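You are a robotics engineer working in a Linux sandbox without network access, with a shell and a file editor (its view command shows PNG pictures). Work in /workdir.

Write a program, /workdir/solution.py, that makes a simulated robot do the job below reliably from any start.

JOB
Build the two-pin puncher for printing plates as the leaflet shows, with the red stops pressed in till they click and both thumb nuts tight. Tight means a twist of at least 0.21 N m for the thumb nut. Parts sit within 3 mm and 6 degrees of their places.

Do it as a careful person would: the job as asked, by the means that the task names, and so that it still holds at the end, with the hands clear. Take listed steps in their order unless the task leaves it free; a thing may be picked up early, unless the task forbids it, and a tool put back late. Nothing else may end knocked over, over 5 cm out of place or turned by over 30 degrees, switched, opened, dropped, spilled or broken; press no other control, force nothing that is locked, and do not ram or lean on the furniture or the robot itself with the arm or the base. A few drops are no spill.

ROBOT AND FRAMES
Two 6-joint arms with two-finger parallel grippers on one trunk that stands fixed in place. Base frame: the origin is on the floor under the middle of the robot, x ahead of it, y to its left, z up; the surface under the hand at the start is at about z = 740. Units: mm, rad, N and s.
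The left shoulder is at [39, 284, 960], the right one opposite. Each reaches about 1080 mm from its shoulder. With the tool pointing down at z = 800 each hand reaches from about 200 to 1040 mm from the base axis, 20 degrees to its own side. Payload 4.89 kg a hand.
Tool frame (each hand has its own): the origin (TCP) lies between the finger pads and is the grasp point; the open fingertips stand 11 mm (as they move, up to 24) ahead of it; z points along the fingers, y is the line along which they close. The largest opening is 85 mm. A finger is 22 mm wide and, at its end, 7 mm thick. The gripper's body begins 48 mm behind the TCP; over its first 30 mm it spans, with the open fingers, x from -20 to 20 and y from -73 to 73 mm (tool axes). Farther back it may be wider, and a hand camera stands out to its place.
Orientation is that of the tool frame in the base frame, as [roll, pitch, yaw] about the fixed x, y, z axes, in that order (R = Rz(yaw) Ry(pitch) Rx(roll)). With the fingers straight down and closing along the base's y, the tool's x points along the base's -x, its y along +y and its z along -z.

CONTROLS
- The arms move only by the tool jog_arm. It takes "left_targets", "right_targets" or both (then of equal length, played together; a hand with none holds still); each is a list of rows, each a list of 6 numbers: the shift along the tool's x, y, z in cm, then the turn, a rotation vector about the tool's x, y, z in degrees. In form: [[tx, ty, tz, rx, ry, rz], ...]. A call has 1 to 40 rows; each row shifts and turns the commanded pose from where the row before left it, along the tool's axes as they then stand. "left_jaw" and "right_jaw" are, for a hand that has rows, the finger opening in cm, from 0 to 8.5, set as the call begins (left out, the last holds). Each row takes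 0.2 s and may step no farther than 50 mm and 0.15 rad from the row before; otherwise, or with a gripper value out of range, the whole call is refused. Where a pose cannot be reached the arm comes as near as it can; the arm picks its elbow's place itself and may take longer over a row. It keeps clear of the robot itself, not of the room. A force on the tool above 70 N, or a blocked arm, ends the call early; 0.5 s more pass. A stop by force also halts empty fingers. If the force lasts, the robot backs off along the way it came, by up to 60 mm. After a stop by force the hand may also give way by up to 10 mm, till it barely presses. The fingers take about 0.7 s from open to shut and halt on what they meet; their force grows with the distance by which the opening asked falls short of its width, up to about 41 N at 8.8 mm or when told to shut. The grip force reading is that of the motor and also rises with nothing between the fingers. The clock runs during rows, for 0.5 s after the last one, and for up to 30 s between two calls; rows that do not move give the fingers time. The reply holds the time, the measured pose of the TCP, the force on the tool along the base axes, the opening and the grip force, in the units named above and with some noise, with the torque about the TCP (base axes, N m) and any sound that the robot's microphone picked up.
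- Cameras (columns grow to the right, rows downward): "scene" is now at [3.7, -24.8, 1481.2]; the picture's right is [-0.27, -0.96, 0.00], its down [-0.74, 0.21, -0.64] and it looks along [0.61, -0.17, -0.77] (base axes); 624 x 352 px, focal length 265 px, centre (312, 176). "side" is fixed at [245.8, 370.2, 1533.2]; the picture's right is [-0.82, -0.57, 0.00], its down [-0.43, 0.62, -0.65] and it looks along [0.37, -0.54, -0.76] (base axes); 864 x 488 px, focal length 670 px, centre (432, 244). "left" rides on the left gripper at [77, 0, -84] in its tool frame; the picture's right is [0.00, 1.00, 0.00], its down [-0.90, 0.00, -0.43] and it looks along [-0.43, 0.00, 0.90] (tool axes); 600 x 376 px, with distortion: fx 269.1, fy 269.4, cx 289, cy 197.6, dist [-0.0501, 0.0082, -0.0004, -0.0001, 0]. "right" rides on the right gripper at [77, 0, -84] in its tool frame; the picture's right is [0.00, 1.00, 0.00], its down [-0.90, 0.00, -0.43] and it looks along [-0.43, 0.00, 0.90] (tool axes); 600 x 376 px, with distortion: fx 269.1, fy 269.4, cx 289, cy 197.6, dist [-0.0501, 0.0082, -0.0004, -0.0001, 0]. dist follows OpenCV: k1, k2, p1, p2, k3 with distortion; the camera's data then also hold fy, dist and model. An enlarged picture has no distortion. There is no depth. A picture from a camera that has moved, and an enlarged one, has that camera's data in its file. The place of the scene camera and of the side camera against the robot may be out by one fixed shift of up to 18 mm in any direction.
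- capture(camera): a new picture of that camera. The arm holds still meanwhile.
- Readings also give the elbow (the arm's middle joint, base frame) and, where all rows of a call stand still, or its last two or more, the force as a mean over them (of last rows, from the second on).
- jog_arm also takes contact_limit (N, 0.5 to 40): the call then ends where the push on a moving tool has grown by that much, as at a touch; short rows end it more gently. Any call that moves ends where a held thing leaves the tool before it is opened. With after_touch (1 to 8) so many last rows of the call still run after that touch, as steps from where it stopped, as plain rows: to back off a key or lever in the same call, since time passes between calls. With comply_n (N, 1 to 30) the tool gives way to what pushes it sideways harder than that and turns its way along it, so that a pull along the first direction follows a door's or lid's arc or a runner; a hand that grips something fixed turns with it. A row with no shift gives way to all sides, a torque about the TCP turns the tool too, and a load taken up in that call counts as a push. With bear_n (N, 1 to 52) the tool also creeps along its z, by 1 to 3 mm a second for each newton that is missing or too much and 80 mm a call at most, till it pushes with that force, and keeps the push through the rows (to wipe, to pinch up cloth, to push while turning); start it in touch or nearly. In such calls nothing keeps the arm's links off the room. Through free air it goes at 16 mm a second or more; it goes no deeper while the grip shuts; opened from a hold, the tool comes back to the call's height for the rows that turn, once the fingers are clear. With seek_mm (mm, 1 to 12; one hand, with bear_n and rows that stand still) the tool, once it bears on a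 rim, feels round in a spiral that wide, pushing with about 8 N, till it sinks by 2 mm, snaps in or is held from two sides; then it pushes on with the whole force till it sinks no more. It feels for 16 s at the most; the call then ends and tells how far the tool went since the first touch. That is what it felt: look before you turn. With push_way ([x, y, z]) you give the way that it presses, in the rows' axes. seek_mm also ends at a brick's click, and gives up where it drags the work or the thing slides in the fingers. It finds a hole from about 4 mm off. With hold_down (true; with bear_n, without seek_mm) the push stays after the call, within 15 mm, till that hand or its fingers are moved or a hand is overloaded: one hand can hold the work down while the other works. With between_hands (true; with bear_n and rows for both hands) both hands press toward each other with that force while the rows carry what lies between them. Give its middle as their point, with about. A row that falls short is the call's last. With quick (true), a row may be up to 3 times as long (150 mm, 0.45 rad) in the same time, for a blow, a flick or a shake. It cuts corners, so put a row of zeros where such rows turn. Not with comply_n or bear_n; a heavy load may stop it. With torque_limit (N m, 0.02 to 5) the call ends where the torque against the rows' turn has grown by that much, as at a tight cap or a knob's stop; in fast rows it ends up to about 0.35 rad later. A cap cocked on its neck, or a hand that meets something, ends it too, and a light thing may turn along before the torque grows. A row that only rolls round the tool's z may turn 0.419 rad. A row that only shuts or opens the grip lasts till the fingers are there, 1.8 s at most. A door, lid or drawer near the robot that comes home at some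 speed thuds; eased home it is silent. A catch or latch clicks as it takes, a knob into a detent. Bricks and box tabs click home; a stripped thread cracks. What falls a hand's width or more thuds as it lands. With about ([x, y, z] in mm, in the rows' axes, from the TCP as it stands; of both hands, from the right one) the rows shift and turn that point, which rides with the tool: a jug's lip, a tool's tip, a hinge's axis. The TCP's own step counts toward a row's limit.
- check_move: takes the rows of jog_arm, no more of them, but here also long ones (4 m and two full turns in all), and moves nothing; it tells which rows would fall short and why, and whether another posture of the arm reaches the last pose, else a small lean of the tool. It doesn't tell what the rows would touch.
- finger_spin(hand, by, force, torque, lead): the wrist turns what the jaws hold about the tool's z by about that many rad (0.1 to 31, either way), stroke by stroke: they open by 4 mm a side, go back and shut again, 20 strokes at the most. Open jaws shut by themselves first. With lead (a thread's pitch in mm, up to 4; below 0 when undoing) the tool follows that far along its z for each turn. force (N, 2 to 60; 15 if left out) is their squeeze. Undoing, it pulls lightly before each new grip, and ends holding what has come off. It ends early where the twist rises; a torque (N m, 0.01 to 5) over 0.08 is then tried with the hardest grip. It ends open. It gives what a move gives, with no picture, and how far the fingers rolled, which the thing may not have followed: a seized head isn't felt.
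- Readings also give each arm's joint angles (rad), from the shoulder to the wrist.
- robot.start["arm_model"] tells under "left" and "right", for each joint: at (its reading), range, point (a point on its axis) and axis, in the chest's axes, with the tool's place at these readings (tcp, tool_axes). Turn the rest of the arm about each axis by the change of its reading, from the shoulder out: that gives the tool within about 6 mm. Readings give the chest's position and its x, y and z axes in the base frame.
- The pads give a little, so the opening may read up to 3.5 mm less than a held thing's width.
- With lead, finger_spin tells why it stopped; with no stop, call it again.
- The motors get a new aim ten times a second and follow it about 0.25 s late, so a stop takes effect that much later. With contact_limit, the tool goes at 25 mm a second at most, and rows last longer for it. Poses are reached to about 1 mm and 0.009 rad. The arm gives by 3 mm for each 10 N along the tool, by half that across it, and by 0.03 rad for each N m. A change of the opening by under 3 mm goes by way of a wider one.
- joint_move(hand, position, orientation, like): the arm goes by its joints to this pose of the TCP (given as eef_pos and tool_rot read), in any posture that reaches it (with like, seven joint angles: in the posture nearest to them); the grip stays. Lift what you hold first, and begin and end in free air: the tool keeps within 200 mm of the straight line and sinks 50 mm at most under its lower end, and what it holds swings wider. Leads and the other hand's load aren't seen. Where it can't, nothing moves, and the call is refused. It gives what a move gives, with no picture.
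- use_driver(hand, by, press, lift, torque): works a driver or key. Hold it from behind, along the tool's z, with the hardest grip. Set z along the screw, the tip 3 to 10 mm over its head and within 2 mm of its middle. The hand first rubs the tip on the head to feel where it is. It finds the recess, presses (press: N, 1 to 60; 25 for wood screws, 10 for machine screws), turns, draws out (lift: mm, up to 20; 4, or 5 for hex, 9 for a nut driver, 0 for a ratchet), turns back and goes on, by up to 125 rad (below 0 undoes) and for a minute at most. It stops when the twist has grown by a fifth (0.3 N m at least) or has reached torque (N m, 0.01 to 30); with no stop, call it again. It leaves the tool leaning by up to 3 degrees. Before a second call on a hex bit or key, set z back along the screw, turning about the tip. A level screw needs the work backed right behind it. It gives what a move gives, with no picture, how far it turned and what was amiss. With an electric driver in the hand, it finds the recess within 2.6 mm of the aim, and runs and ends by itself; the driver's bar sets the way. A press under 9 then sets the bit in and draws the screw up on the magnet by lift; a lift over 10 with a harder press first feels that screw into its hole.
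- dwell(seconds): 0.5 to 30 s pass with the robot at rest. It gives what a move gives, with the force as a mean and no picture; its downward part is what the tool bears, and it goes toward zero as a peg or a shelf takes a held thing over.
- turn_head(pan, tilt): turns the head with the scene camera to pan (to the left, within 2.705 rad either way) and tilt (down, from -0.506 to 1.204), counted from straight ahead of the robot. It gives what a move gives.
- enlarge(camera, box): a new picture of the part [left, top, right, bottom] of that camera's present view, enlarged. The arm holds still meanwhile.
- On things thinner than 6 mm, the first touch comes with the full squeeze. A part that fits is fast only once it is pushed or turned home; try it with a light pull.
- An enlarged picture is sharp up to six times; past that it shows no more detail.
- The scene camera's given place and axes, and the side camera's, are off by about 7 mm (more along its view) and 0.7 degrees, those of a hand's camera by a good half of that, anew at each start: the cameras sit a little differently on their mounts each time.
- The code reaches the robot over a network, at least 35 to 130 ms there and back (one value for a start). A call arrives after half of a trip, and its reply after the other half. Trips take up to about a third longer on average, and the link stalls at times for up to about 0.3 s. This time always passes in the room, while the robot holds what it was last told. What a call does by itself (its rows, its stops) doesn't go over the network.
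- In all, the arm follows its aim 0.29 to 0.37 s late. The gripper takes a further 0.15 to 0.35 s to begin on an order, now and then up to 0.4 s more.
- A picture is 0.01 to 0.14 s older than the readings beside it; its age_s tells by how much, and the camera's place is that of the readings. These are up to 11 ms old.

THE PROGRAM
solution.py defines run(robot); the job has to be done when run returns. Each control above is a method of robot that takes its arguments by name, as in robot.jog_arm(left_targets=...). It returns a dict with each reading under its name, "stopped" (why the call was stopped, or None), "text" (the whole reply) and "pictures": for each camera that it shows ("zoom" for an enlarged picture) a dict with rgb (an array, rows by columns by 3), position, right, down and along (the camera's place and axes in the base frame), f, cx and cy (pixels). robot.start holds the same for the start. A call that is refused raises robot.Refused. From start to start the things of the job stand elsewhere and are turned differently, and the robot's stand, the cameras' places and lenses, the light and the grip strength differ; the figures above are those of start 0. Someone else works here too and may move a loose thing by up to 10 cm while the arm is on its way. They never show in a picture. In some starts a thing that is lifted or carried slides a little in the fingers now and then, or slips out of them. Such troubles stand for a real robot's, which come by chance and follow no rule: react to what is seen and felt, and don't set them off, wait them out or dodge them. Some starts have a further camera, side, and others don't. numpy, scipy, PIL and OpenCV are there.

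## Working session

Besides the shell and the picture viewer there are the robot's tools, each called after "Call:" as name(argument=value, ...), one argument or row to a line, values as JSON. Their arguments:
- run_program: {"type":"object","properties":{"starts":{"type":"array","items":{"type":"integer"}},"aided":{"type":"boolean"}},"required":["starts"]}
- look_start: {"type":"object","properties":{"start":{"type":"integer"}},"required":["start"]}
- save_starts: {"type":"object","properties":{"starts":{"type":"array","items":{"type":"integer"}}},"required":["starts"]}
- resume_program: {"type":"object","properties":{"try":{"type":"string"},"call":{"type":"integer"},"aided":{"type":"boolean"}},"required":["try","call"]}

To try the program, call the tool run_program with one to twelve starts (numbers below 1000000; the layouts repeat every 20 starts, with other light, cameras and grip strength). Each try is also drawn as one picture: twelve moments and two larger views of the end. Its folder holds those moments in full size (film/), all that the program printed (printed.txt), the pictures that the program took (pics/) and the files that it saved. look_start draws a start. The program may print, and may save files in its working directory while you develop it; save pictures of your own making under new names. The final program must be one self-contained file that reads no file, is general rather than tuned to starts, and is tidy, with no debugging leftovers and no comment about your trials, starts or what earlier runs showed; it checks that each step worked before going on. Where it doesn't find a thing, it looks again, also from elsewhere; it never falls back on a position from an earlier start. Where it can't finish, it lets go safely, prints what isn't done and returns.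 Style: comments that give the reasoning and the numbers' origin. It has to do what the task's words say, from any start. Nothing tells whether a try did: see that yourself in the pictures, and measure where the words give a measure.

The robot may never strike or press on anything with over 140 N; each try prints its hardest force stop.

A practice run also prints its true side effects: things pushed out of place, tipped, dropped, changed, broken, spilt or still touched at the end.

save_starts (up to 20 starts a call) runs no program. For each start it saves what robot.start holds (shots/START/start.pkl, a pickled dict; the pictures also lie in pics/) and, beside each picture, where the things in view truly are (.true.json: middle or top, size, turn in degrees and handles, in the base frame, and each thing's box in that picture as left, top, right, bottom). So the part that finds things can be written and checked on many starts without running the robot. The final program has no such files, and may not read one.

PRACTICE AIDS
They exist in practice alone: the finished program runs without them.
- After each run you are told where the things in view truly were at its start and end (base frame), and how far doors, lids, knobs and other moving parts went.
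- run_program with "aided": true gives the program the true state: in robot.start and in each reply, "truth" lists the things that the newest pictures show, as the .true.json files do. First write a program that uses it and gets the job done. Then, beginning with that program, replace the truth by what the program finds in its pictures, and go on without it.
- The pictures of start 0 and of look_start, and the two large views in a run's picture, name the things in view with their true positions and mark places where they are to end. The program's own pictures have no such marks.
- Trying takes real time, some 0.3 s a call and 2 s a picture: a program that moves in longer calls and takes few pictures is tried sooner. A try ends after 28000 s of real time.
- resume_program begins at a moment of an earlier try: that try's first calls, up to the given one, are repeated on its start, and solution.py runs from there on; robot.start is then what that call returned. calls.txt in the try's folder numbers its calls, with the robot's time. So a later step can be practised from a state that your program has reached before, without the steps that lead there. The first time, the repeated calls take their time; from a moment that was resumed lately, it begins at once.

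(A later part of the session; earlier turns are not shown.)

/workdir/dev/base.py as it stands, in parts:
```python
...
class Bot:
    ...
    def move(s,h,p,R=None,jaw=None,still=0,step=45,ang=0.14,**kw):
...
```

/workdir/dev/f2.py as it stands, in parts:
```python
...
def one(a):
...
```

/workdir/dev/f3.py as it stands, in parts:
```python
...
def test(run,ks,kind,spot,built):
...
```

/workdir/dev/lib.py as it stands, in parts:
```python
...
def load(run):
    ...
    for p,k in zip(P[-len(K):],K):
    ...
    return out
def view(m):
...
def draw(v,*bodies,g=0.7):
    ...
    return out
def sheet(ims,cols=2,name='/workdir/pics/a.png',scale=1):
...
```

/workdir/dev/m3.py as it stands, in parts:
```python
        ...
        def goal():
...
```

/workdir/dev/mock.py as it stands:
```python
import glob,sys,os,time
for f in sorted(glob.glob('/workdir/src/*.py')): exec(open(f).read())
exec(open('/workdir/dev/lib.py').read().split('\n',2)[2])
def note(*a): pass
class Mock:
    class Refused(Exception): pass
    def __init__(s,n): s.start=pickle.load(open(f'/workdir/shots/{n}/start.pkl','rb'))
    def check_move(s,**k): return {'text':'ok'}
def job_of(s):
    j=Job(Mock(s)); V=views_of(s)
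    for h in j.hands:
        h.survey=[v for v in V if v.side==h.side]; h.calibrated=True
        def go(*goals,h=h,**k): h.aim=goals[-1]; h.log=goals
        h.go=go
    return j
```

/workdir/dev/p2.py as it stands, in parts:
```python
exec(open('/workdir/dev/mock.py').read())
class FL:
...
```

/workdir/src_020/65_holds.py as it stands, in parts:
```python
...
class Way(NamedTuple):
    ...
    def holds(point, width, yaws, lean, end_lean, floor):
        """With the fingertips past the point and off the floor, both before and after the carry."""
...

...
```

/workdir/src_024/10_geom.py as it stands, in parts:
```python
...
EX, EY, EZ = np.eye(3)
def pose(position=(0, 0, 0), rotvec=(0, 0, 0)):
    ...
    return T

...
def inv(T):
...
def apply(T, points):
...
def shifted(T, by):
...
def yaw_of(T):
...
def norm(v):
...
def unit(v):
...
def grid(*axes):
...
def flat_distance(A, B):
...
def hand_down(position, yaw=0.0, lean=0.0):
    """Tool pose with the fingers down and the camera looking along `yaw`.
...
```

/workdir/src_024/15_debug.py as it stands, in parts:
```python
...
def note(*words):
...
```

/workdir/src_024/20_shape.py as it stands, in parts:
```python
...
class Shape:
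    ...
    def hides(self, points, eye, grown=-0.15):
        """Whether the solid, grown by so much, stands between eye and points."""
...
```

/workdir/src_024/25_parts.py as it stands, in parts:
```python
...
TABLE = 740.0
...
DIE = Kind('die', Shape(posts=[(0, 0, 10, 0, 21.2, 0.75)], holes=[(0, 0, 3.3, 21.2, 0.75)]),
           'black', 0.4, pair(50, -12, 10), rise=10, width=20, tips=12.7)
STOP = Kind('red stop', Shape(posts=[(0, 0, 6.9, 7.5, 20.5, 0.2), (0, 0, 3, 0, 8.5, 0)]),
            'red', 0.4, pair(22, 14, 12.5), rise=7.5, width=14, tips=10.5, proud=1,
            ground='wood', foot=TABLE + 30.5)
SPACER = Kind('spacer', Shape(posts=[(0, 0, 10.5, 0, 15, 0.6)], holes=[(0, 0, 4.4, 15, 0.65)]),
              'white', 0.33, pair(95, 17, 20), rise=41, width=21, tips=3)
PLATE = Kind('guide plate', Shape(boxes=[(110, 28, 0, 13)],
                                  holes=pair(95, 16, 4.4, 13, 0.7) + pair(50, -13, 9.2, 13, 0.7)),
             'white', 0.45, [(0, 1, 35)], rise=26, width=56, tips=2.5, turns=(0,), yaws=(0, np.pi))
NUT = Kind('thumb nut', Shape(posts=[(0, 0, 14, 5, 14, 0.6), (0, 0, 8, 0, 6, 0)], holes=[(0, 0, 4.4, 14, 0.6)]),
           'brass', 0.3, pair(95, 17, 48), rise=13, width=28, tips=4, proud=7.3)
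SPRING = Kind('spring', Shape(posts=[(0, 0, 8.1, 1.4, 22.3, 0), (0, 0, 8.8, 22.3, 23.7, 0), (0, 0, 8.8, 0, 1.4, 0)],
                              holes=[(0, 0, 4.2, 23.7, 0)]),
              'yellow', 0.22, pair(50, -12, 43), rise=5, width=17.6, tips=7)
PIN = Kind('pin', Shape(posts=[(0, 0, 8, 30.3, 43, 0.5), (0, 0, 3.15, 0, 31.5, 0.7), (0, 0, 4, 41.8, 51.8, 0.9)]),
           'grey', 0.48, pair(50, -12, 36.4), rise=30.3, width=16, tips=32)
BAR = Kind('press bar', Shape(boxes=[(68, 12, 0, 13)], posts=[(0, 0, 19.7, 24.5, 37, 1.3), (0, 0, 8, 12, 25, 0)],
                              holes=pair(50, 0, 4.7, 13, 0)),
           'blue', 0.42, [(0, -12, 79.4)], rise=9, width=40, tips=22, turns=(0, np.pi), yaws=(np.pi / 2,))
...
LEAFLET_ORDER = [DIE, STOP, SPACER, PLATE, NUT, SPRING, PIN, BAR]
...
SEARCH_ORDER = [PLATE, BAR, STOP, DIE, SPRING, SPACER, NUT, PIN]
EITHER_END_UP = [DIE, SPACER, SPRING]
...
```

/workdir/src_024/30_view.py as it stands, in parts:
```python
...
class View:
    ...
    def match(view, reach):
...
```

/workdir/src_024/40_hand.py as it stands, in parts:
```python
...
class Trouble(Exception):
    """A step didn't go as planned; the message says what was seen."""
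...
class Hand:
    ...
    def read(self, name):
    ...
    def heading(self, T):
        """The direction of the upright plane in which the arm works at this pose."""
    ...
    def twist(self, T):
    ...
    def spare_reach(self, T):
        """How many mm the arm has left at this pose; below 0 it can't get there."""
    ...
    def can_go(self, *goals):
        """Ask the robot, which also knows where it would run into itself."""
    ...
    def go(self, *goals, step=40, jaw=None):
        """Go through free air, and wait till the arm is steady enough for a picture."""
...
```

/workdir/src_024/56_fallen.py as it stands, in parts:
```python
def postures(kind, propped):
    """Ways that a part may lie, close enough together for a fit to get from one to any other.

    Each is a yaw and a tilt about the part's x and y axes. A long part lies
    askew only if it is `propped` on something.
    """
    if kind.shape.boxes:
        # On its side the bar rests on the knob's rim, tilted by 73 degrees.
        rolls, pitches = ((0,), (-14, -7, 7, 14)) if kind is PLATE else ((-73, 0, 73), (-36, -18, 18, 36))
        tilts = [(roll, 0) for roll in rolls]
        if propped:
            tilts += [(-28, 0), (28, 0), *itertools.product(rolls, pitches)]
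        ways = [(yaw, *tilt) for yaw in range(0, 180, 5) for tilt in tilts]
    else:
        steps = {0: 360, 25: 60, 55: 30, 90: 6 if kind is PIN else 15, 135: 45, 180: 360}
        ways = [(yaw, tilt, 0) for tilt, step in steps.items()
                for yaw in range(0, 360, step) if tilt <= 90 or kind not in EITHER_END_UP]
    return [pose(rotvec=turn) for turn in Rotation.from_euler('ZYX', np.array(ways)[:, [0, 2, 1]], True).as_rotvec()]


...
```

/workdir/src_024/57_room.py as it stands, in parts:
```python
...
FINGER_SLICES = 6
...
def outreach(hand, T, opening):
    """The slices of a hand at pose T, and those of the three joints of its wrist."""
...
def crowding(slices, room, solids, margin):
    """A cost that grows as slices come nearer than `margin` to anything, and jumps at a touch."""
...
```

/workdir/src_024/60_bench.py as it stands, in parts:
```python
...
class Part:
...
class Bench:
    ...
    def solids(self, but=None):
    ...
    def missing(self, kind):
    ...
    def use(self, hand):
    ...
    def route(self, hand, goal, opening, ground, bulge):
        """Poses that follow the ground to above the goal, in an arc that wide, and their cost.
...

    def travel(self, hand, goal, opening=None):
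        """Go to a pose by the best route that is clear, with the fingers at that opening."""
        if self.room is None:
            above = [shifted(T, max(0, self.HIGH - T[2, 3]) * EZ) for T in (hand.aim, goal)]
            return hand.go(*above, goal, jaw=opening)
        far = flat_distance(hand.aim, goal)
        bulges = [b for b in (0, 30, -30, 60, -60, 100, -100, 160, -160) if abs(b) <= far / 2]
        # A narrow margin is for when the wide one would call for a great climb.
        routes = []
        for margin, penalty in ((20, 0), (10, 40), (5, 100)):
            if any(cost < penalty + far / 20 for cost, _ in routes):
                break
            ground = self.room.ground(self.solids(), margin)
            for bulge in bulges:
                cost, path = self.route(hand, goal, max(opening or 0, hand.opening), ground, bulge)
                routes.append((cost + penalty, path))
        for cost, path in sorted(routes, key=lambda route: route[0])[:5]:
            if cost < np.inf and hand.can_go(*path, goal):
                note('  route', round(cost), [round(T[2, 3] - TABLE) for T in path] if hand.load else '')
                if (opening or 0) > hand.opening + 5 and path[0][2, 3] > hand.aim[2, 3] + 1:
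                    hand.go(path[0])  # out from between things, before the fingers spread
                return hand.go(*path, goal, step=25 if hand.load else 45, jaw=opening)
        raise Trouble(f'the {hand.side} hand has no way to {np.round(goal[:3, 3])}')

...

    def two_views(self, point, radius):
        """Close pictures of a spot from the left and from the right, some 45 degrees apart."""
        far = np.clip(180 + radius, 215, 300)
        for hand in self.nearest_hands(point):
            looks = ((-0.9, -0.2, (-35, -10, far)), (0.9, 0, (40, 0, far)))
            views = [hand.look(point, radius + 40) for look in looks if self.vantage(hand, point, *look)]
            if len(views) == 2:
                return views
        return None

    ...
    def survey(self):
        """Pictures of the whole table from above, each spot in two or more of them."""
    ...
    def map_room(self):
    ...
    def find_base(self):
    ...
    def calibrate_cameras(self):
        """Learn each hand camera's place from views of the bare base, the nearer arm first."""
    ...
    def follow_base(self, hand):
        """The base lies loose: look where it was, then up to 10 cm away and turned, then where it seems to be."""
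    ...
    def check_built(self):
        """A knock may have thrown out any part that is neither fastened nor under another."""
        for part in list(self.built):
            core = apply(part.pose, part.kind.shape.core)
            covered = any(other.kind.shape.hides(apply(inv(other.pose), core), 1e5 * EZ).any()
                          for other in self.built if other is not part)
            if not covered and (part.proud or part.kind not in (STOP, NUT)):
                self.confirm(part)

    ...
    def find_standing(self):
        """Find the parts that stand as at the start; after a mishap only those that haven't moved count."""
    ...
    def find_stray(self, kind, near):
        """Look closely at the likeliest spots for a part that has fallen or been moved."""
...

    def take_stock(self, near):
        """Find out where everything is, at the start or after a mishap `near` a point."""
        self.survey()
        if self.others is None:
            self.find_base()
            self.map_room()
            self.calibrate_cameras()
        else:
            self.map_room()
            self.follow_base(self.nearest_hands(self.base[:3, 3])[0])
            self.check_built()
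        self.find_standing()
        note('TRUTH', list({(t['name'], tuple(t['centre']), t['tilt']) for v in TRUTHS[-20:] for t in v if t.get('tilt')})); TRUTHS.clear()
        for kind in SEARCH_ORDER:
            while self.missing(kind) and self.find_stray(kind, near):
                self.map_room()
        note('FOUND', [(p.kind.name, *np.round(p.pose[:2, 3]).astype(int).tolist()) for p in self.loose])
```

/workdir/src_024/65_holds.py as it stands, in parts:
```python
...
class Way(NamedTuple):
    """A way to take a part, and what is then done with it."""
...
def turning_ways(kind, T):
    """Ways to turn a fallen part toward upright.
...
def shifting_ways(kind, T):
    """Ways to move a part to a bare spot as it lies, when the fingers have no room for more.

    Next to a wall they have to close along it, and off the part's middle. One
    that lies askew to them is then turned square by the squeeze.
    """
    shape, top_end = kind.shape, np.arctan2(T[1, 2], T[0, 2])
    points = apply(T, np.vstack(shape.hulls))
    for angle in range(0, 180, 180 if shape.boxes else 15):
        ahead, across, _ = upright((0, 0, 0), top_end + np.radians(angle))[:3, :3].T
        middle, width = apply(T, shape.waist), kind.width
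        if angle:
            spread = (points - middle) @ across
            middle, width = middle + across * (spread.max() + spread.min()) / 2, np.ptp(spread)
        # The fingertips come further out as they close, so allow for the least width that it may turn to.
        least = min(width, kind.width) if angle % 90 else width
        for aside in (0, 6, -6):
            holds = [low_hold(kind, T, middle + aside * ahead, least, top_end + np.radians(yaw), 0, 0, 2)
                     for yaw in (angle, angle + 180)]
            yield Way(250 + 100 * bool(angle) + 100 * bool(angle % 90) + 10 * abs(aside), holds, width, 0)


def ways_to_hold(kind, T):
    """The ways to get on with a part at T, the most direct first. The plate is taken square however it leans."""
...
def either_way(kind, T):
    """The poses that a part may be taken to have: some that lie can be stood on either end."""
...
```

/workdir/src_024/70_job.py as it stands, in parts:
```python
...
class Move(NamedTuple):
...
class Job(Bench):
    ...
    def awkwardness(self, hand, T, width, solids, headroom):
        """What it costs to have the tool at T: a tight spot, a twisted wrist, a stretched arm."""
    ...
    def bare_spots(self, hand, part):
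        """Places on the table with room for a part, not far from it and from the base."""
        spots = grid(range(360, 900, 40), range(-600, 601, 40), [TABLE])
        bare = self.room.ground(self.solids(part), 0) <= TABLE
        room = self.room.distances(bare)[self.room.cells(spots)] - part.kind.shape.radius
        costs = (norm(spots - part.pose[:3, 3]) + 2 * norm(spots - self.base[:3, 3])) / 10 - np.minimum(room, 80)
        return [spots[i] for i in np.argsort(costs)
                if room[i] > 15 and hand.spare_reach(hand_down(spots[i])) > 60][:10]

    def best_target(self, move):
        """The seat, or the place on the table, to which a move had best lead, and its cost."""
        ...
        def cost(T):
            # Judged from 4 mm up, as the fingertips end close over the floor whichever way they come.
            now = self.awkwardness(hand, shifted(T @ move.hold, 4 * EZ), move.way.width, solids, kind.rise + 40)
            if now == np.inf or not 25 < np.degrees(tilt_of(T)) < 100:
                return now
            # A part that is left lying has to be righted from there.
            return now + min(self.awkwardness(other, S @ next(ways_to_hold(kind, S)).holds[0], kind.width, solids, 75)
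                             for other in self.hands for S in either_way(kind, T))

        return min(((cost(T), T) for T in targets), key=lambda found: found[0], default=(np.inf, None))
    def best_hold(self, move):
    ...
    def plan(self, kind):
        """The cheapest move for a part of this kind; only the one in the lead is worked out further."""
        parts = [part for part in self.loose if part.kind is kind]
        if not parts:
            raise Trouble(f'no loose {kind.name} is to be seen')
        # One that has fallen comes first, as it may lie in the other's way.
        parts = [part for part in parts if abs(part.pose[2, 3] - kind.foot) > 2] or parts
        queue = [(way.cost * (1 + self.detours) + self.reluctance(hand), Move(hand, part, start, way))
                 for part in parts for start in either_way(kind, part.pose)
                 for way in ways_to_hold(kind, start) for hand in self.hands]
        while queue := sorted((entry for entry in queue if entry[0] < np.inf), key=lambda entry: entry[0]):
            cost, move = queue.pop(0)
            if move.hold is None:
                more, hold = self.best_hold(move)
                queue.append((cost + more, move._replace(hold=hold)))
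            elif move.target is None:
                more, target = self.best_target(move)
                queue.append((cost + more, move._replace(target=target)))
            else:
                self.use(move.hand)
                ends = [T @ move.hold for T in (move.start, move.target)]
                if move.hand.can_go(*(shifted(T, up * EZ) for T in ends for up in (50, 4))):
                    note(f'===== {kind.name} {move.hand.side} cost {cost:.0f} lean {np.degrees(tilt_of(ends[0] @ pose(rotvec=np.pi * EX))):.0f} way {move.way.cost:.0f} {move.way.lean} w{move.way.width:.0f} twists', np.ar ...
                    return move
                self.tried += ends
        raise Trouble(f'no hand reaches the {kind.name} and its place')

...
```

Call:
run_program(
  starts=[8,24,27,33],
  aided=true,
)

```text
start 8: the program ran to its end; ended at 4363 s after 1923 calls; force stops 0; side effects: none; picture: runs/025_start8/film.png
truly, at the start (base frame, mm): punch base middle [720.0, 60.0, 770.0], turned -90.0 degrees; guide plate middle [869.0, 9.0, 746.0], turned -89.0 degrees; punch die middle [628.0, 27.0, 750.0], turned 117.0 degrees; spacer middle [695.0, 256.0, 747.0], turned -157.0 degrees; die spring middle [806.0, 5.0, 752.0], turned -161.0 degrees; punch pin middle [809.0, 71.0, 766.0], turned 97.0 degrees; punch die middle [612.0, 70.0, 750.0], turned -143.0 degrees; spacer middle [847.0, 194.0, 747.0], turned -15.0 degrees; die spring middle [512.0, -36.0, 752.0], turned -20.0 degrees; punch pin middle [801.0, 166.0, 766.0], turned 139.0 degrees; press bar middle [841.0, -222.0, 760.0], turned 120.0 degrees; back stop middle [831.0, 367.0, 780.0], turned 118.0 degrees; thumb nut middle [757.0, -179.0, 747.0], turned 172.0 degrees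; back stop middle [849.0, 332.0, 780.0], turned 118.0 degrees; thumb nut middle [590.0, -21.0, 747.0], turned 55.0 degrees; brown box lid flap middle [570.0, -449.0, 741.0], turned to 0.0 degrees (shut 90.0, open 0.0)
truly, at the end (base frame, mm): punch base middle [720.0, 60.0, 770.0], turned -90.0 degrees; guide plate middle [721.0, 60.0, 781.0], turned -90.0 degrees; punch die middle [709.0, 110.0, 760.0], turned 157.0 degrees; spacer middle [737.0, 155.0, 767.0], turned -165.0 degrees; die spring middle [708.0, 110.0, 796.0], turned -11.0 degrees; punch pin middle [774.0, 96.0, 761.0], turned -122.0 degrees; punch die middle [707.0, 10.0, 760.0], turned -162.0 degrees; spacer middle [737.0, -35.0, 767.0], turned -44.0 degrees; die spring middle [708.0, 11.0, 796.0], turned -20.0 degrees; punch pin middle [708.0, 110.0, 803.0], turned 140.0 degrees; press bar middle [841.0, -222.0, 760.0], turned 120.0 degrees; back stop middle [734.0, 82.0, 763.0], turned 26.0 degrees; thumb nut middle [737.0, -35.0, 795.0], turned 174.0 degrees; back stop middle [734.0, 38.0, 763.0], turned 37.0 degrees; thumb nut middle [737.0, 155.0, 795.0], turned 45.0 degrees; brown box left back ear middle [451.0, -654.0, 741.0], turned to 0.0 degrees (shut 90.0, open 0.0)
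truly, parts that move: brown box lid flap turns from 90 (shut) to 0 (open) degrees: 0 at the start, 0 to 0 on the way, 0 at the end; brown box left back ear turns from 90 (shut) to 0 (open) degrees: 0 at the start, 0 to 0 on the way, 0 at the end; brown box left lid wing turns from 90 (shut) to 0 (open) degrees: 0 at the start, 0 to 0 on the way, 0 at the end; brown box lid turns from 90 (shut) to 0 (open) degrees: 0 at the start, 0 to 0 on the way, 0 at the end; brown box right lid wing turns from 90 (shut) to 0 (open) degrees: 0 at the start, 0 to 0 on the way, 0 at the end
Looking again: dropped die
Looking again: dropped die
Looking again: dropped red stop
Looking again: dropped red stop
Looking again: dropped guide plate
Looking again: dropped thumb nut
Looking again: the fingers met something at the spring
Looking again: dropped spring
Looking again: the left hand touches something on its way down
Looking again: no loose pin is to be seen
Looking again: no loose pin is to be seen
Looking again: no loose pin is to be seen
Looking again: no loose pin is to be seen
Looking again: no loose pin is to be seen
Looking again: no loose pin is to be seen
Not done: mount a pin, mount a press bar

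start 24: the program ran to its end; ended at 1895 s after 1160 calls; force stops 0; side effects: none; picture: runs/025_start24/film.png
truly, at the start (base frame, mm): punch base middle [445.0, -433.0, 770.0], turned 168.0 degrees; guide plate middle [513.0, -91.0, 746.0], turned -61.0 degrees; punch die middle [547.0, 155.0, 750.0], turned -16.0 degrees; spacer middle [640.0, -188.0, 747.0], turned -61.0 degrees; die spring middle [696.0, -309.0, 752.0], turned 166.0 degrees; punch pin middle [639.0, 56.0, 766.0], turned -61.0 degrees; punch die middle [811.0, 143.0, 750.0], turned -94.0 degrees; spacer middle [389.0, 169.0, 747.0], turned -43.0 degrees; die spring middle [633.0, -103.0, 752.0], turned -17.0 degrees; punch pin middle [745.0, -101.0, 766.0], turned 37.0 degrees; press bar middle [701.0, -467.0, 760.0], turned -7.0 degrees; back stop middle [707.0, 101.0, 780.0], turned 87.0 degrees; thumb nut middle [435.0, -291.0, 747.0], turned -7.0 degrees; back stop middle [705.0, 61.0, 780.0], turned 87.0 degrees; thumb nut middle [639.0, -372.0, 747.0], turned 89.0 degrees; pin block middle [704.0, 41.0, 759.0], turned -93.0 degrees
truly, at the end (base frame, mm): punch base middle [445.0, -433.0, 770.0], turned 168.0 degrees; guide plate middle [445.0, -434.0, 781.0], turned 168.0 degrees; punch die middle [399.0, -411.0, 760.0], turned -88.0 degrees; spacer middle [349.0, -429.0, 768.0], turned -102.0 degrees; die spring middle [696.0, -309.0, 752.0], turned 166.0 degrees; punch pin middle [639.0, 56.0, 766.0], turned -61.0 degrees; punch die middle [497.0, -431.0, 760.0], turned -150.0 degrees; spacer middle [535.0, -469.0, 768.0], turned -124.0 degrees; die spring middle [633.0, -103.0, 752.0], turned -17.0 degrees; punch pin middle [745.0, -101.0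, 766.0], turned 37.0 degrees; press bar middle [701.0, -467.0, 760.0], turned -7.0 degrees; back stop middle [421.0, -442.0, 763.0], turned 31.0 degrees; thumb nut middle [562.0, -240.0, 753.0], turned 120.0 degrees; back stop middle [464.0, -451.0, 763.0], turned 46.0 degrees; thumb nut middle [639.0, -372.0, 747.0], turned 89.0 degrees; bearing keeper middle [580.0, 665.0, 833.0], turned -90.0 degrees
truly, parts that move: brown box lid flap turns from 90 (shut) to 0 (open) degrees: 0 at the start, 0 to 0 on the way, 0 at the end
Looking again: dropped die
Looking again: the die is not where it was seen
Looking again: dropped spacer
Looking again: the left hand has no way to [ 291. -271.  844.]
Looking again: dropped thumb nut
Looking again: the thumb nut does not come to lie as it should
Looking again: the thumb nut does not come to lie as it should
Looking again: the thumb nut does not come to lie as it should
Looking again: the thumb nut does not come to lie as it should
Looking again: the thumb nut does not come to lie as it should
Not done: mount a thumb nut, mount a thumb nut, mount a spring, mount a spring, mount a pin, mount a pin, mount a press bar

start 27: the program ran to its end; ended at 2292 s after 1135 calls; force stops 0; side effects: none; picture: runs/025_start27/film.png
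truly, at the start (base frame, mm): punch base middle [610.0, -13.0, 770.0], turned 103.0 degrees; guide plate middle [823.0, -57.0, 746.0], turned -91.0 degrees; punch die middle [666.0, 244.0, 750.0], turned 112.0 degrees; spacer middle [764.0, -21.0, 747.0], turned -169.0 degrees; die spring middle [464.0, -207.0, 752.0], turned -119.0 degrees; punch pin middle [833.0, 90.0, 766.0], turned 178.0 degrees; punch die middle [728.0, 50.0, 750.0], turned 54.0 degrees; spacer middle [670.0, -176.0, 747.0], turned -164.0 degrees; die spring middle [885.0, -61.0, 752.0], turned 80.0 degrees; punch pin middle [617.0, 273.0, 766.0], turned -64.0 degrees; press bar middle [806.0, -380.0, 760.0], turned -168.0 degrees; back stop middle [864.0, 284.0, 780.0], turned 67.0 degrees; thumb nut middle [555.0, -302.0, 747.0], turned 83.0 degrees; back stop middle [848.0, 247.0, 780.0], turned 67.0 degrees; thumb nut middle [704.0, -225.0, 747.0], turned -63.0 degrees; red roller middle [730.0, 360.0, 767.0], turned 0.0 degrees
truly, at the end (base frame, mm): punch base middle [610.0, -13.0, 770.0], turned 103.0 degrees; guide plate middle [608.0, -13.0, 781.0], turned 103.0 degrees; punch die middle [633.0, -58.0, 760.0], turned 61.0 degrees; spacer middle [615.0, -109.0, 767.0], turned -168.0 degrees; die spring middle [633.0, -58.0, 796.0], turned -106.0 degrees; punch pin middle [610.0, 38.0, 803.0], turned 176.0 degrees; punch die middle [610.0, 39.0, 760.0], turned 54.0 degrees; spacer middle [571.0, 76.0, 767.0], turned -107.0 degrees; die spring middle [611.0, 39.0, 796.0], turned 86.0 degrees; punch pin middle [633.0, -59.0, 803.0], turned 11.0 degrees; press bar middle [621.0, -11.0, 840.0], turned -76.0 degrees; back stop middle [601.0, -37.0, 763.0], turned 60.0 degrees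; thumb nut middle [615.0, -109.0, 795.0], turned 62.0 degrees; back stop middle [591.0, 5.0, 763.0], turned 9.0 degrees; thumb nut middle [572.0, 76.0, 795.0], turned -59.0 degrees; brown box left lid wing middle [412.0, -645.0, 741.0], turned to 0.0 degrees (shut 90.0, open 0.0)
truly, parts that move: brown box left lid wing turns from 90 (shut) to 0 (open) degrees: 0 at the start, 0 to 0 on the way, 0 at the end; brown box lid flap turns from 90 (shut) to 0 (open) degrees: 0 at the start, 0 to 0 on the way, 0 at the end; brown box right lid wing turns from 90 (shut) to 0 (open) degrees: 0 at the start, 0 to 0 on the way, 0 at the end
Looking again: the die does not go into its seat
Looking again: dropped red stop
Looking again: dropped red stop
Looking again: dropped spacer
Looking again: dropped thumb nut
Looking again: dropped spring
Looking again: the pin slipped out of the left hand
The puncher is built.

start 33: the program ran to its end; ended at 1686 s after 952 calls; force stops 0; side effects: none; picture: runs/025_start33/film.png
truly, at the start (base frame, mm): punch base middle [628.0, -201.0, 770.0], turned -104.0 degrees; guide plate middle [770.0, 66.0, 746.0], turned -103.0 degrees; punch die middle [499.0, 44.0, 750.0], turned 100.0 degrees; spacer middle [608.0, 112.0, 747.0], turned 104.0 degrees; die spring middle [430.0, -52.0, 752.0], turned 43.0 degrees; punch pin middle [881.0, 284.0, 766.0], turned 20.0 degrees; punch die middle [584.0, 309.0, 750.0], turned 141.0 degrees; spacer middle [481.0, 209.0, 747.0], turned 92.0 degrees; die spring middle [642.0, 3.0, 752.0], turned 99.0 degrees; punch pin middle [654.0, 275.0, 766.0], turned 34.0 degrees; press bar middle [787.0, -222.0, 760.0], turned -77.0 degrees; back stop middle [788.0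, 348.0, 780.0], turned 93.0 degrees; thumb nut middle [419.0, -198.0, 747.0], turned -123.0 degrees; back stop middle [790.0, 308.0, 780.0], turned 93.0 degrees; thumb nut middle [570.0, -15.0, 747.0], turned 170.0 degrees; red roller middle [680.0, 460.0, 767.0], turned 0.0 degrees
truly, at the end (base frame, mm): punch base middle [628.0, -201.0, 770.0], turned -104.0 degrees; guide plate middle [770.0, 66.0, 746.0], turned -103.0 degrees; punch die middle [604.0, -247.0, 760.0], turned 59.0 degrees; spacer middle [631.0, -154.0, 778.0], turned 67.0 degrees; die spring middle [430.0, -52.0, 752.0], turned 43.0 degrees; punch pin middle [881.0, 284.0, 766.0], turned 20.0 degrees; punch die middle [628.0, -149.0, 760.0], turned 173.0 degrees; spacer middle [667.0, -112.0, 767.0], turned 64.0 degrees; die spring middle [643.0, 4.0, 752.0], turned 99.0 degrees; punch pin middle [654.0, 275.0, 766.0], turned 34.0 degrees; press bar middle [787.0, -222.0, 760.0], turned -77.0 degrees; back stop middle [636.0, -225.0, 763.0], turned 43.0 degrees; thumb nut middle [419.0, -198.0, 747.0], turned -123.0 degrees; back stop middle [647.0, -183.0, 763.0], turned 63.0 degrees; thumb nut middle [570.0, -15.0, 747.0], turned 170.0 degrees; brown box left back ear middle [351.0, -654.0, 741.0], turned to 0.0 degrees (shut 90.0, open 0.0)
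truly, parts that move: brown box left lid wing turns from 90 (shut) to 0 (open) degrees: 0 at the start, 0 to 0 on the way, 0 at the end; brown box lid turns from 90 (shut) to 0 (open) degrees: 0 at the start, 0 to 0 on the way, 0 at the end; brown box lid flap turns from 90 (shut) to 0 (open) degrees: 0 at the start, 0 to 0 on the way, 0 at the end; brown box left back ear turns from 90 (shut) to 0 (open) degrees: 0 at the start, 0 to 0 on the way, 0 at the end
Looking again: the die slipped out of the left hand
Looking again: the die slipped out of the left hand
Looking again: dropped spacer
Looking again: the spacer slipped out of the right hand
Looking again: no loose die is to be seen
Looking again: no loose die is to be seen
Looking again: no loose die is to be seen
Looking again: no loose die is to be seen
Looking again: no loose die is to be seen
Not done: mount a die, mount a spacer, mount a guide plate, mount a thumb nut, mount a thumb nut, mount a spring, mount a spring, mount a pin, mount a pin, mount a press bar
```

```bash
cd /workdir; cat > dev/st.sh <<'E'
#!/bin/sh
# st.sh run_startN [first call] [lines]
python3 /workdir/dev/story.py $1 | grep -v "MISHAP dropped" | sed -E 's/\[\(([-0-9]+), ([0-9.]+), ([0-9.]+), ([0-9]+)\)\]$/\1 \2 \4/' | awk -v a=${2:-0} '{ if (match($0,/#[0-9]+/)) n=substr($0,RSTART+1,RLENGTH-1)+0; if (n>=a) print }' | cut -c1-150 | head -${3:-30}
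E
chmod +x dev/st.sh; dev/st.sh 025_start8 640 24; dev/st.sh 025_start24 230 26; dev/st.sh 025_start33 200 18
```

```text
#706 DROP thumb nut [168. 27. 57.]
    [('punch pin', (774.0, 96.0, 761.0), 40)]
    #758 thumb nut [748. -126. 749.5] (([748.4, -125.7, 747.]), 0) 272 0.92 0
    #763 pin [766. 96. 770.] None -38 0.44 26
    #767 pin [754. 4. 760.] None 26 0.55 172
    #772 pin [710. -44. 760.] None 23 0.65 74
    #777 pin [754. 60. 750.] None -7 0.33 136
    #781 pin [708.24 10.18 813.05] None 0 0.0 25
    #785 pin [708.14 110.18 813.05] None 10 0.64 30
    #786 thumb nut right cost 6 lean 0 way 0 None w28
#850 MISHAP the fingers met something at the spring
    #906 spring [782. 10. 751.85] (([780.9, 11.2, 751.9]), 0) 270 0.86 0
    #910 pin [762. 100. 770.] None -39 0.5 54
    #914 pin [754. 4. 760.] None 30 0.55 167
    #918 pin [754. 56. 750.] None -5 0.23 178
    #922 pin [754. 124. 760.] None 25 0.59 151
    #926 pin [708.24 10.18 813.05] None 4 0.73 29
    #930 pin [708.14 110.18 813.05] None 0 0.0 25
    #952 spring [560. -40. 751.85] (([559.9, -41.1, 751.9]), 0) 323 0.92 0
#963 DROP spring [-49. -11. 61.]
    #1018 spring [706. 80. 780.] (([695.1, 95.9, 799.9]), 0) 183 0.85 1
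    #1022 pin [762. 100. 770.] None 1 0.46 102
    #1026 pin [702. 76. 800.] None 2 0.48 22
    #1030 pin [754. 0. 750.] None -2 0.57 168
#278 DROP spacer [111. -108. 24.]
#335 TROUBLE the left hand has no way to [291. -271. 844.]
    #391 spacer [360. -274. 747.5] (([360.2, -273.3, 747.5]), 0) 194 0.74 0
#469 DROP thumb nut [70. -51. 62.]
    #523 thumb nut [412. -296. 749.5] (([412.8, -296.5, 747.]), 180) 224 0.93 179
    #544 thumb nut [360. -240. 753.98] (([363. , -240.4, 754.]), 90) 197 0.76 90
    #566 thumb nut [360. -280. 754.] (([361.9, -277.9, 754.]), 90) 215 0.86 90
    #588 thumb nut [400. -200. 753.99] (([403.2, -199.8, 750.7]), 90) 165 0.87 91
    #610 thumb nut [400. -240. 753.99] (([401.7, -241.6, 754.]), 90) 69 0.62 89
    #632 thumb nut [440. -200. 754.] (([441.9, -198.4, 754.]), 90) 242 0.91 91
    #654 thumb nut [440. -240. 753.99] (([441.7, -238.2, 754.]), 90) 215 0.81 90
#654 TROUBLE the thumb nut does not come to lie as it should
    #706 thumb nut [440. -240. 749.5] (([442. , -238.4, 754.]), 90) 252 0.79 90
    #728 thumb nut [480. -240. 754.] (([482.7, -239.3, 754.]), 90) 218 0.79 90
#728 TROUBLE the thumb nut does not come to lie as it should
    #780 thumb nut [482. -240. 749.5] (([482.8, -239.1, 754.]), 90) 225 0.8 90
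    #802 thumb nut [480. -200. 754.] (([483., -199., 754.]), 90) 212 0.78 90
#802 TROUBLE the thumb nut does not come to lie as it should
    #854 thumb nut [480. -200. 749.5] (([483.6, -199.8, 750.8]), 90) 194 0.79 91
    #876 thumb nut [520. -240. 754.] (([520.5, -239.7, 754.]), 90) 228 0.73 90
#876 TROUBLE the thumb nut does not come to lie as it should
    #929 thumb nut [518. -240. 749.5] (([520.2, -239.9, 754.]), 90) 329 0.87 91
    #951 thumb nut [560. -240. 753.99] (([562.4, -240. , 754.]), 90) 254 0.82 90
#951 TROUBLE the thumb nut does not come to lie as it should
#280 DROP spacer [-157. -14. 56.]
    #337 spacer [638. -20. 750.] (([640.3, -17.8, 747.5]), 0) 192 0.78 0
#369 MISHAP the spacer slipped out of the right hand
    #431 die [638. -160. 780.] None 36 0.62 29
    #436 die [834. 8. 800.] None -89 0.27 60
    #440 die [834. 36. 800.] None -135 0.29 76
    #444 die [742. 64. 780.] None -82 0.32 85
    #449 die [628.16 -149.04 760.6] None 28 0.57 18
    #453 spacer [638. -160. 780.] (([631.1, -154.2, 779.]), 0) 152 0.79 0
#453 TROUBLE no loose die is to be seen
    #509 die [642. -156. 770.] None 13 0.55 21
    #513 die [618. -152. 800.] None 42 0.62 26
    #518 die [842. 4. 790.] None -95 0.27 63
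    #522 die [834. 28. 800.] None -125 0.26 77
    #527 die [628.16 -149.04 760.6] None 22 0.58 17
    #531 spacer [642. -156. 770.] (([631.1, -154.3, 779.3]), 0) 180 0.78 1
#531 TROUBLE no loose die is to be seen
    #587 die [638. -160. 770.] None 5 0.52 14
```

```bash
cd /workdir && grep "===== thumb" runs/025_start24/trace.txt | cut -c1-170 | head -5; awk '/^  #523 /,/^  #567 /' runs/025_start24/trace.txt | grep "LOOK\|GRIP\|INHAND\|limit" | cut -c1-150;  awk '/^  #330 /,/^  #336 /' runs/025_start24/trace.txt | grep -v "FOUND\|pic" | cut -c1-170; cat > /tmp/a.py <<'E'
exec(open('/workdir/dev/lib.py').read())
M=load('025_start8'); N=load('025_start33')
sheet([draw(view(M[k])) for k in (908,910) if k in M]+[draw(view(N[k])) for k in (447,449) if k in N])
print([k for k in M if 755<k<765],[k for k in N if 440<k<455])
E
python3 /tmp/a.py
```

```text
===== thumb nut right cost 0 lean 0 way 0 None w28 twists [0.01 0.04] [ 434. -290.  740.] [ 348.63 -429.56  788.  ] spare [540, 633]
===== thumb nut right cost 7 lean 30 way 0 -1.0471975511965976 w28 twists [-0.67  0.22] [ 412.82 -296.52  754.  ] [ 368.23 -235.25  753.98] spare [637, 300]
===== thumb nut right cost 507 lean 0 way 250 0 w28 twists [0.4 0.5] [ 369.05 -236.84  754.  ] [ 368.23 -275.25  754.  ] spare [588, 608]
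===== thumb nut right cost 757 lean 0 way 250 0 w28 twists [0.5  0.29] [ 367.94 -274.45  753.99] [ 408.23 -195.25  753.99] spare [608, 530]
===== thumb nut right cost 1007 lean 0 way 250 0 w28 twists [0.29 0.39] [ 409.27 -196.23  750.67] [ 408.23 -235.25  753.99] spare [530, 551]
LOOK [ 0.17 -0.21  0.  ] 0.0 0.82
  #529 t1020 r jog 10r limit=4 -> [ 406.  -293.3  768.4] e[-0.  -0.2  0.4] w42.1 g0 F[-0. -0.  0.] 
GRIP [ 0.81 -0.35  0.  ] [-0.27  0.24 17.35] 0.78
INHAND [-0.05  0.01  0.03] [0. 0.] 0.95
  #538 t1037 r jog 10r limit=4 -> [ 381.9 -227.7  762.2] e[0.6 0.3 4.3] w26.7 g43 F[-0.  1.  1.] stopped in row 8 (right hand): the force on the tool 
LOOK [-0.   -0.16  0.  ] 0.0 0.91
  #551 t1075 r jog 15r limit=4 -> [ 361.1 -241.9  768.9] e[ 0.2 -0.  -0.8] w42.2 g0 F[ 1. -0.  1.] 
GRIP [-0.03 -0.38  0.  ] [-9.09 -0.13 14.92] 0.81
INHAND [-0.   -0.01  0.01] [ 0. -0.] 0.96
  #560 t1089 r jog 9r limit=4 -> [ 359.6 -278.9  769.2] e[-0.6  0.8  5.3] w27.6 g42 F[-1. -0.  0.] stopped in row 4 (right hand): the force on the too
  route 14 
  #331 t621 r jog 16r jaw=8.5 -> [ 522.5 -463.6  860.9] e[ 0.3 -0.3  0.1] w85.3 g0 F[ 1.  0. -2.] 
PLACED die [-0.18 -0.54  0.47] 0.86
TRUTH [('punch die', (497.0, -431.0, 760.0), 180)]
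STRAYS spacer [[360.0, -274.0, 748.0]] [[354.0, -276.0, 770.0, 0.82], [542.0, -84.0, 750.0, 0.44], [566.0, -128.0, 750.0, 0.42], [550.0, -108.0, 770.0, 0.32]]
  route 29 
  #333 t631 r jog 12r jaw=8.5 -> [ 340.2 -640.1 1073.9] e[ 0.2 -0.1 -1.1] w85.3 g0 F[0. 0. 1.] 
  route 56 
  #334 t637 l jog 25r jaw=8.5 -> [ 356.9 -203.1  846.4] e[ 1.1 -0.2  1.7] w85.0 g0 F[1. 0. 2.] 
TROUBLE the left hand has no way to [ 291. -271.  844.]
  route 49 
  #336 t643 l jog 22r jaw=8.5 -> [ 350.2  500.5 1072.1] e[ 0.2  0.5 -2.9] w85.0 g0 F[-0. -1.  1.] 
[756, 758, 761, 763] [442, 444, 447, 449, 451, 453]
```

View /workdir/pics/a.png

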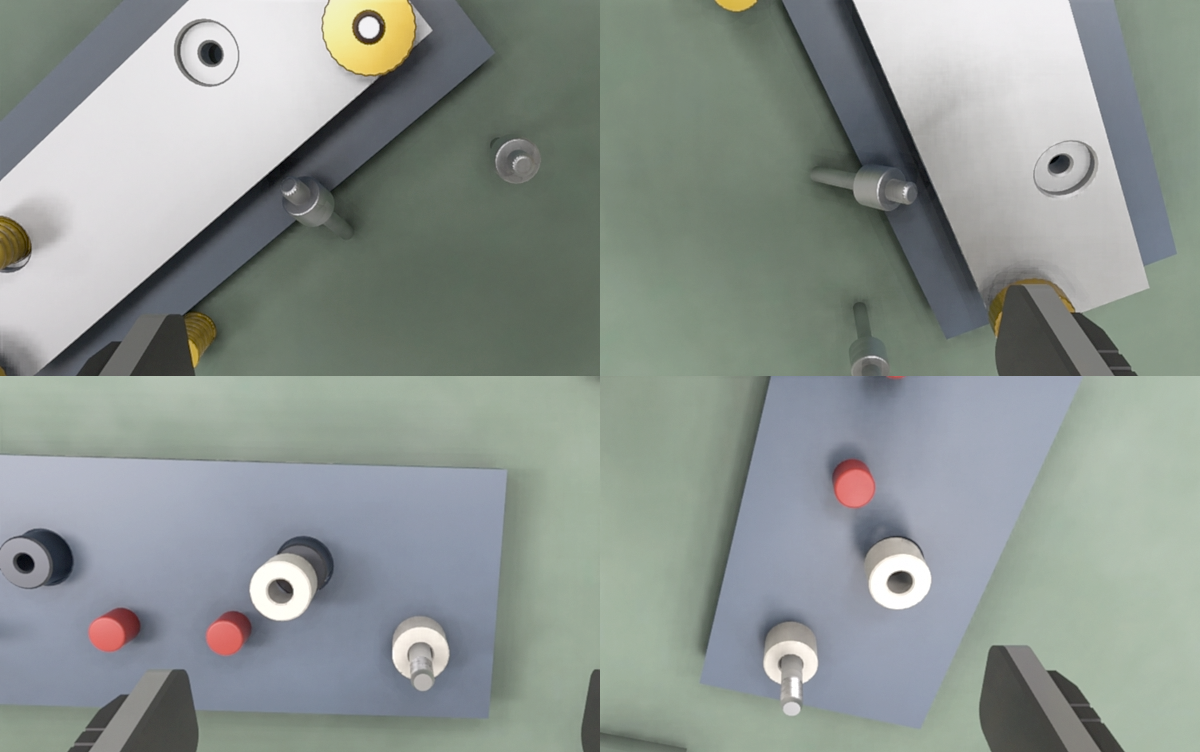

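```bash
cd /workdir && cat > /tmp/a.py <<'E'
exec(open('/workdir/dev/mock.py').read())
j=job_of(4); j.find_base(); j.map_room(); j.find_standing()
print(j.base[:3,3],np.degrees(yaw_of(j.base)))
j.loose=[p for p in j.loose if p.kind in (SPRING,PIN,BAR)]
j.built=[Part(k,pose(s)) for k in (DIE,STOP,SPACER,PLATE) for s in k.seats]
for st,waist in (((369.05,-236.84,754),(363,-240.4,754)),((409.27,-196.23,754),(403.2,-199.8,754))):
    ax=unit(np.subtract(waist,st)); T=pose(st,np.pi/2*np.cross(EZ,ax)); part=Part(NUT,T)
    for way in list(ways_to_hold(NUT,T))[:2]:
        for h in j.hands:
            m=Move(h,part,T,way); c,hold=j.best_hold(m); m=m._replace(hold=hold); S=T@hold
            print(h.side,way.cost,round(min(c,1e9)),round(min(1e9,j.best_target(m)[0])),np.round(h.twist(S),2),round(h.spare_reach(S)),np.round(outreach(h,S,42)[FINGER_SLICES:,:,2].min(1)-740))
E
python3 /tmp/a.py
```

```text
[ 445.76 -431.37  740.  ] 168.1079203654086
left 0 5 8 -1.34 136 [ 30.  39.  31.  44.  65. 104. 124.  99. 131.  96.]
right 0 1000000000 8 -1.58 -100 [ 30.  39.  31.  44.  65. 104. 124.  99.  93.  58.]
left 250 5 0 -1.34 136 [ 30.  39.  31.  44.  65. 104. 124.  99. 131.  96.]
right 250 1000000000 0 -1.58 -100 [ 30.  39.  31.  44.  65. 104. 124.  99.  93.  58.]
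left 0 6 8 -1.41 173 [ 30.  39.  31.  44.  65. 104. 124.  99. 121.  86.]
right 0 1000000000 8 -2.38 654 [ 30.  39.  31.  44.  65. 104. 124.  99.  16. -19.]
left 250 6 0 -1.41 173 [ 30.  39.  31.  44.  65. 104. 124.  99. 121.  86.]
right 250 1000000000 0 -2.38 654 [ 30.  39.  31.  44.  65. 104. 124.  99.  16. -19.]
```

```bash
cd /workdir && python3 - <<'E'
def sub(p,a,b):
    s=open(p).read(); assert s.count(a)==1,(p,a,s.count(a)); open(p,'w').write(s.replace(a,b))
p='src/70_job.py'
sub(p,"""                if move.hand.can_go(*(shifted(T, up * EZ) for T in ends for up in (50, 4))):
""","""                blocked = [T for T in ends if not move.hand.can_go(shifted(T, 50 * EZ), shifted(T, 4 * EZ))]
                if not blocked:
""")
sub(p,"                self.tried += ends\n","                note('BLOCKED', kind.name, move.hand.side, [T[:3, 3] for T in blocked])\n                self.tried += blocked\n")
sub(p,"""            # A part that is left lying has to be righted from there.
            return now + min(self.awkwardness(other, S @ next(ways_to_hold(kind, S)).holds[0], kind.width, solids, 75)
                             for other in self.hands for S in either_way(kind, T))
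""","""            # A part that is left lying has to be righted from there, by the hand that is nearest to the base.
            return now + min(self.awkwardness(self.base_hand(), S @ next(turning_ways(kind, S)).holds[0],
                                              kind.width, solids, 75) for S in either_way(kind, T))
""")
sub(p,"spots = grid(range(360, 900, 40)","spots = grid(range(400, 900, 40)")
sub('src/65_holds.py',"yield Way(250 + 100 * bool(angle)","yield Way(330 + 100 * bool(angle)")
p='src/56_fallen.py'
sub(p,"""        steps = {0: 360, 25: 60, 55: 30, 90: 6 if kind is PIN else 15, 135: 45, 180: 360}
        ways = [(yaw, tilt, 0) for tilt, step in steps.items()
                for yaw in range(0, 360, step) if tilt <= 90 or kind not in EITHER_END_UP]
""","""        step = 15 if kind is PIN else 30  # moves its ends by about 6 mm; lying flat, the usual way, gets twice as many
        ways = [(yaw, tilt, 0) for tilt in range(0, 91 if kind in EITHER_END_UP else 181, step)
                for yaw in np.arange(0, 359, step / (2 if tilt == 90 else np.sin(np.radians(tilt)) + 1e-6))]
""")
p='src/60_bench.py'
s=open(p).read()
a=s.index('    def travel(self'); b=s.index('    def two_views')
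s=s[:a]+'''    def best_route(self, hand, goal, opening):
        """The cheapest route that is clear and that the arm can follow; None if there is none."""
        far = flat_distance(hand.aim, goal)
        bulges = [b for b in (0, 30, -30, 60, -60, 100, -100, 160, -160) if abs(b) <= far / 2]
        # A narrow margin is for when the wide one would call for a great climb.
        routes = []
        for margin, penalty in ((20, 0), (10, 40), (5, 100)):
            if any(cost < penalty + far / 20 for cost, _ in routes):
                break
            ground = self.room.ground(self.solids(), margin)
            for bulge in bulges:
                cost, path = self.route(hand, goal, max(opening or 0, hand.opening), ground, bulge)
                routes.append((cost + penalty, path))
        for cost, path in sorted(routes, key=lambda route: route[0])[:5]:
            if cost < np.inf and hand.can_go(*path, goal):
                note('  route', round(cost), [round(T[2, 3] - TABLE) for T in path] if hand.load else '')
                return path
        return None

    def travel(self, hand, goal, opening=None, path=None):
        """Go to a pose with the fingers at that opening; till the table is mapped, high over everything."""
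        if self.room is None:
            path = [shifted(T, max(0, self.HIGH - T[2, 3]) * EZ) for T in (hand.aim, goal)]
        path = path or self.best_route(hand, goal, opening)
        if path is None:
            raise Trouble(f'the {hand.side} hand has no way to {np.round(goal[:3, 3])}')
        if (opening or 0) > hand.opening + 5 and path[0][2, 3] > hand.aim[2, 3] + 1:
            hand.go(path[0])  # out from between things, before the fingers spread
        hand.go(*path, goal, step=25 if hand.load else 45, jaw=opening)

    def vantage(self, hand, point, turn=0.0, lean=0.0, offset=(0, -50, 280)):
        """Go where the camera has the point at `offset` in its own axes; false if it can't.

        What is out of reach or blocked gives way to a leaning look: outward at a
        far point, back at one that is close to the shoulder.
        """
        self.use(hand)
        other = self.hands[hand is self.hands[0]]
        eased = 0.5 if norm((point - hand.shoulder)[:2]) > 500 else -0.6
        for ease in np.linspace(0, 1, 5):
            yaw = hand.heading(hand_down(point)) + (turn + self.askew) * (1 - ease)
            T = hand_down(point, yaw, lean + (eased - lean) * ease)
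            T = shifted(T, point - apply(T @ hand.mount, offset))
            if (hand.spare_reach(T) > 15 and flat_distance(T, other.aim) > 300
                    and not crowding(outreach(hand, T, 85), self.room, self.solids(), 20)
                    and (path := self.best_route(hand, T, 85))):
                self.travel(hand, T, 85, path)
                return True
        return False

    def nearest_hands(self, point):
        return sorted(self.hands, key=lambda hand: norm(point - hand.shoulder) - 1e3 * hand.calibrated)

    def base_hand(self):
        return self.nearest_hands(self.base[:3, 3])[0]

'''+s[b:]
open(p,'w').write(s)
sub(p,"""            core = apply(part.pose, part.kind.shape.core)
            covered = any(other.kind.shape.hides(apply(inv(other.pose), core), 1e5 * EZ).any()
                          for other in self.built if other is not part)
""","""            core = apply(self.base @ part.pose, part.kind.shape.core)
            covered = any(shape.hides(apply(inv(T), core), apply(inv(T), 1e5 * EZ)).any()
                          for shape, T in self.solids(part))
""")
s=open(p).read()
a=s.index('    def take_stock')
s=s[:a]+'''    def find_strays(self, near):
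        for kind in SEARCH_ORDER:
            while self.missing(kind) and self.find_stray(kind, near):
                self.map_room()

    def take_stock(self, near):
        """Find out where everything is, at the start or after a mishap `near` a point."""
        self.survey()
        if self.others is None:
            self.find_base()
            self.map_room()
            self.calibrate_cameras()
        else:
            self.map_room()
            self.follow_base(self.base_hand())
        self.find_standing()
        note('TRUTH', list({(t['name'], tuple(t['centre']), t['tilt']) for v in TRUTHS[-20:] for t in v if t.get('tilt')})); TRUTHS.clear()
        # The fallen parts come first, as one of them may hide a mounted one.
        self.find_strays(near)
        count = len(self.built)
        self.check_built()
        if len(self.built) < count:
            self.find_strays(near)
        note('FOUND', [(p.kind.name, *np.round(p.pose[:2, 3]).astype(int).tolist()) for p in self.loose])
'''
open(p,'w').write(s)
E
cat >> dev/f3.py <<'E'
E
cat > /tmp/a.py <<'E'
__name__='x'
exec(open('/workdir/dev/f3.py').read())
bl=[DIE,STOP,SPACER,PLATE]
print([len(postures(k,True)) for k in LEAFLET_ORDER])
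for ks,spot in (((761,763),(766,96,770)),((908,910),(762,100,770)),((1020,1022),(762,100,770))):
    test('025_start8',ks,PIN,spot,bl)
E
python3 /tmp/a.py; cat dev/f2.py | head -30
```

```text
[42, 60, 42, 252, 60, 42, 212, 612]
exec(open('/workdir/dev/f1.py').read().split("if __name__")[0])
import time
from multiprocessing import Pool
KN={'base':BASE,'plate':PLATE,'bar':BAR,'stop':STOP,'die':DIE,'spring':SPRING,'spacer':SPACER,'nut':NUT,'pin':PIN}
def cases(s):
    C=closes(s); E=json.load(open(f'/workdir/runs/019_start{s}/end.json')); out=[]
    for t in E:
        ms=[m for k,c,m in C if c==t['centre']]
        if len(ms)==2: out.append((s,t,ms,E))
    return out
def pic(V,kind,T,c):
    out=[]
    for v in V:
        u=v.project(c); r=int(v.pixels_per_mm(c)*max(22,kind.shape.radius*1.2,kind.shape.height*.6)); k=110/r
        im=cv2.resize(cv2.getRectSubPix(v.rgb[...,::-1].copy(),(2*r,2*r),tuple(u)),(220,220)); im=(255*(im/255)**.7).astype(np.uint8)
        for p in v.edges(body_of(kind),T)[1]: cv2.circle(im,tuple(np.round((p-u)*k+109.5).astype(int).tolist()),0,(0,0,255))
        out.append(im)
    return np.hstack(out)
def one(a):
    s,t,ms,E=a; kind=KN[NAMES[t['name']]]; V=[view(m) for m in ms]; c=np.array(t['centre']); rng=np.random.default_rng(int(abs(c.sum())))
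    solids=[(KN[NAMES[o['name']]].shape,upright((*o['centre'][:2],o['foot_top_z'][0]),np.radians(o['yaw']))) for o in E if o is not t and o['tilt']==0]
    if len(sys.argv)>2: kind=KN[sys.argv[2]]
    top=max([740]+[T[2,3]+sh.height for sh,T in solids if sh.distance(apply(inv(T),[(*c[:2],T[2,3]+5)]))[0]<kind.shape.radius])
    DBG.clear(); t0=time.time(); T=posture(V,kind,c+np.r_[rng.uniform(-10,10,2),0],np.arange(740,top+6,10),solids)
    D=sorted(DBG,key=lambda d:-d[0]); txt=f"{s} {NAMES[t['name']]} {t['tilt']}@{t['foot_top_z'][0]-740:.0f} {time.time()-t0:.0f}s "
    if T is None: return txt+f'NONE {D[0][:4]}',pic(V,kind,D[0][6],c)
    e=norm(apply(T,kind.shape.height/2*EZ)-c); tl=np.degrees(tilt_of(T)); dt=abs(tl-t['tilt'])
    if kind in EITHER_END_UP: dt=min(dt,abs(180-tl-t['tilt']))
    other=[d[0] for d in D if abs(d[3]-tl)>20 or norm(d[4]-apply(T,kind.shape.height/2*EZ))>4]
    bad=e>3.4 or dt>5Traceback (most recent call last):
  File "/tmp/a.py", line 6, in <module>
    test('025_start8',ks,PIN,spot,bl)
    ~~~~^^^^^^^^^^^^^^^^^^^^^^^^^^^^^
  File "<string>", line 12, in test
KeyError: 'pin'
```

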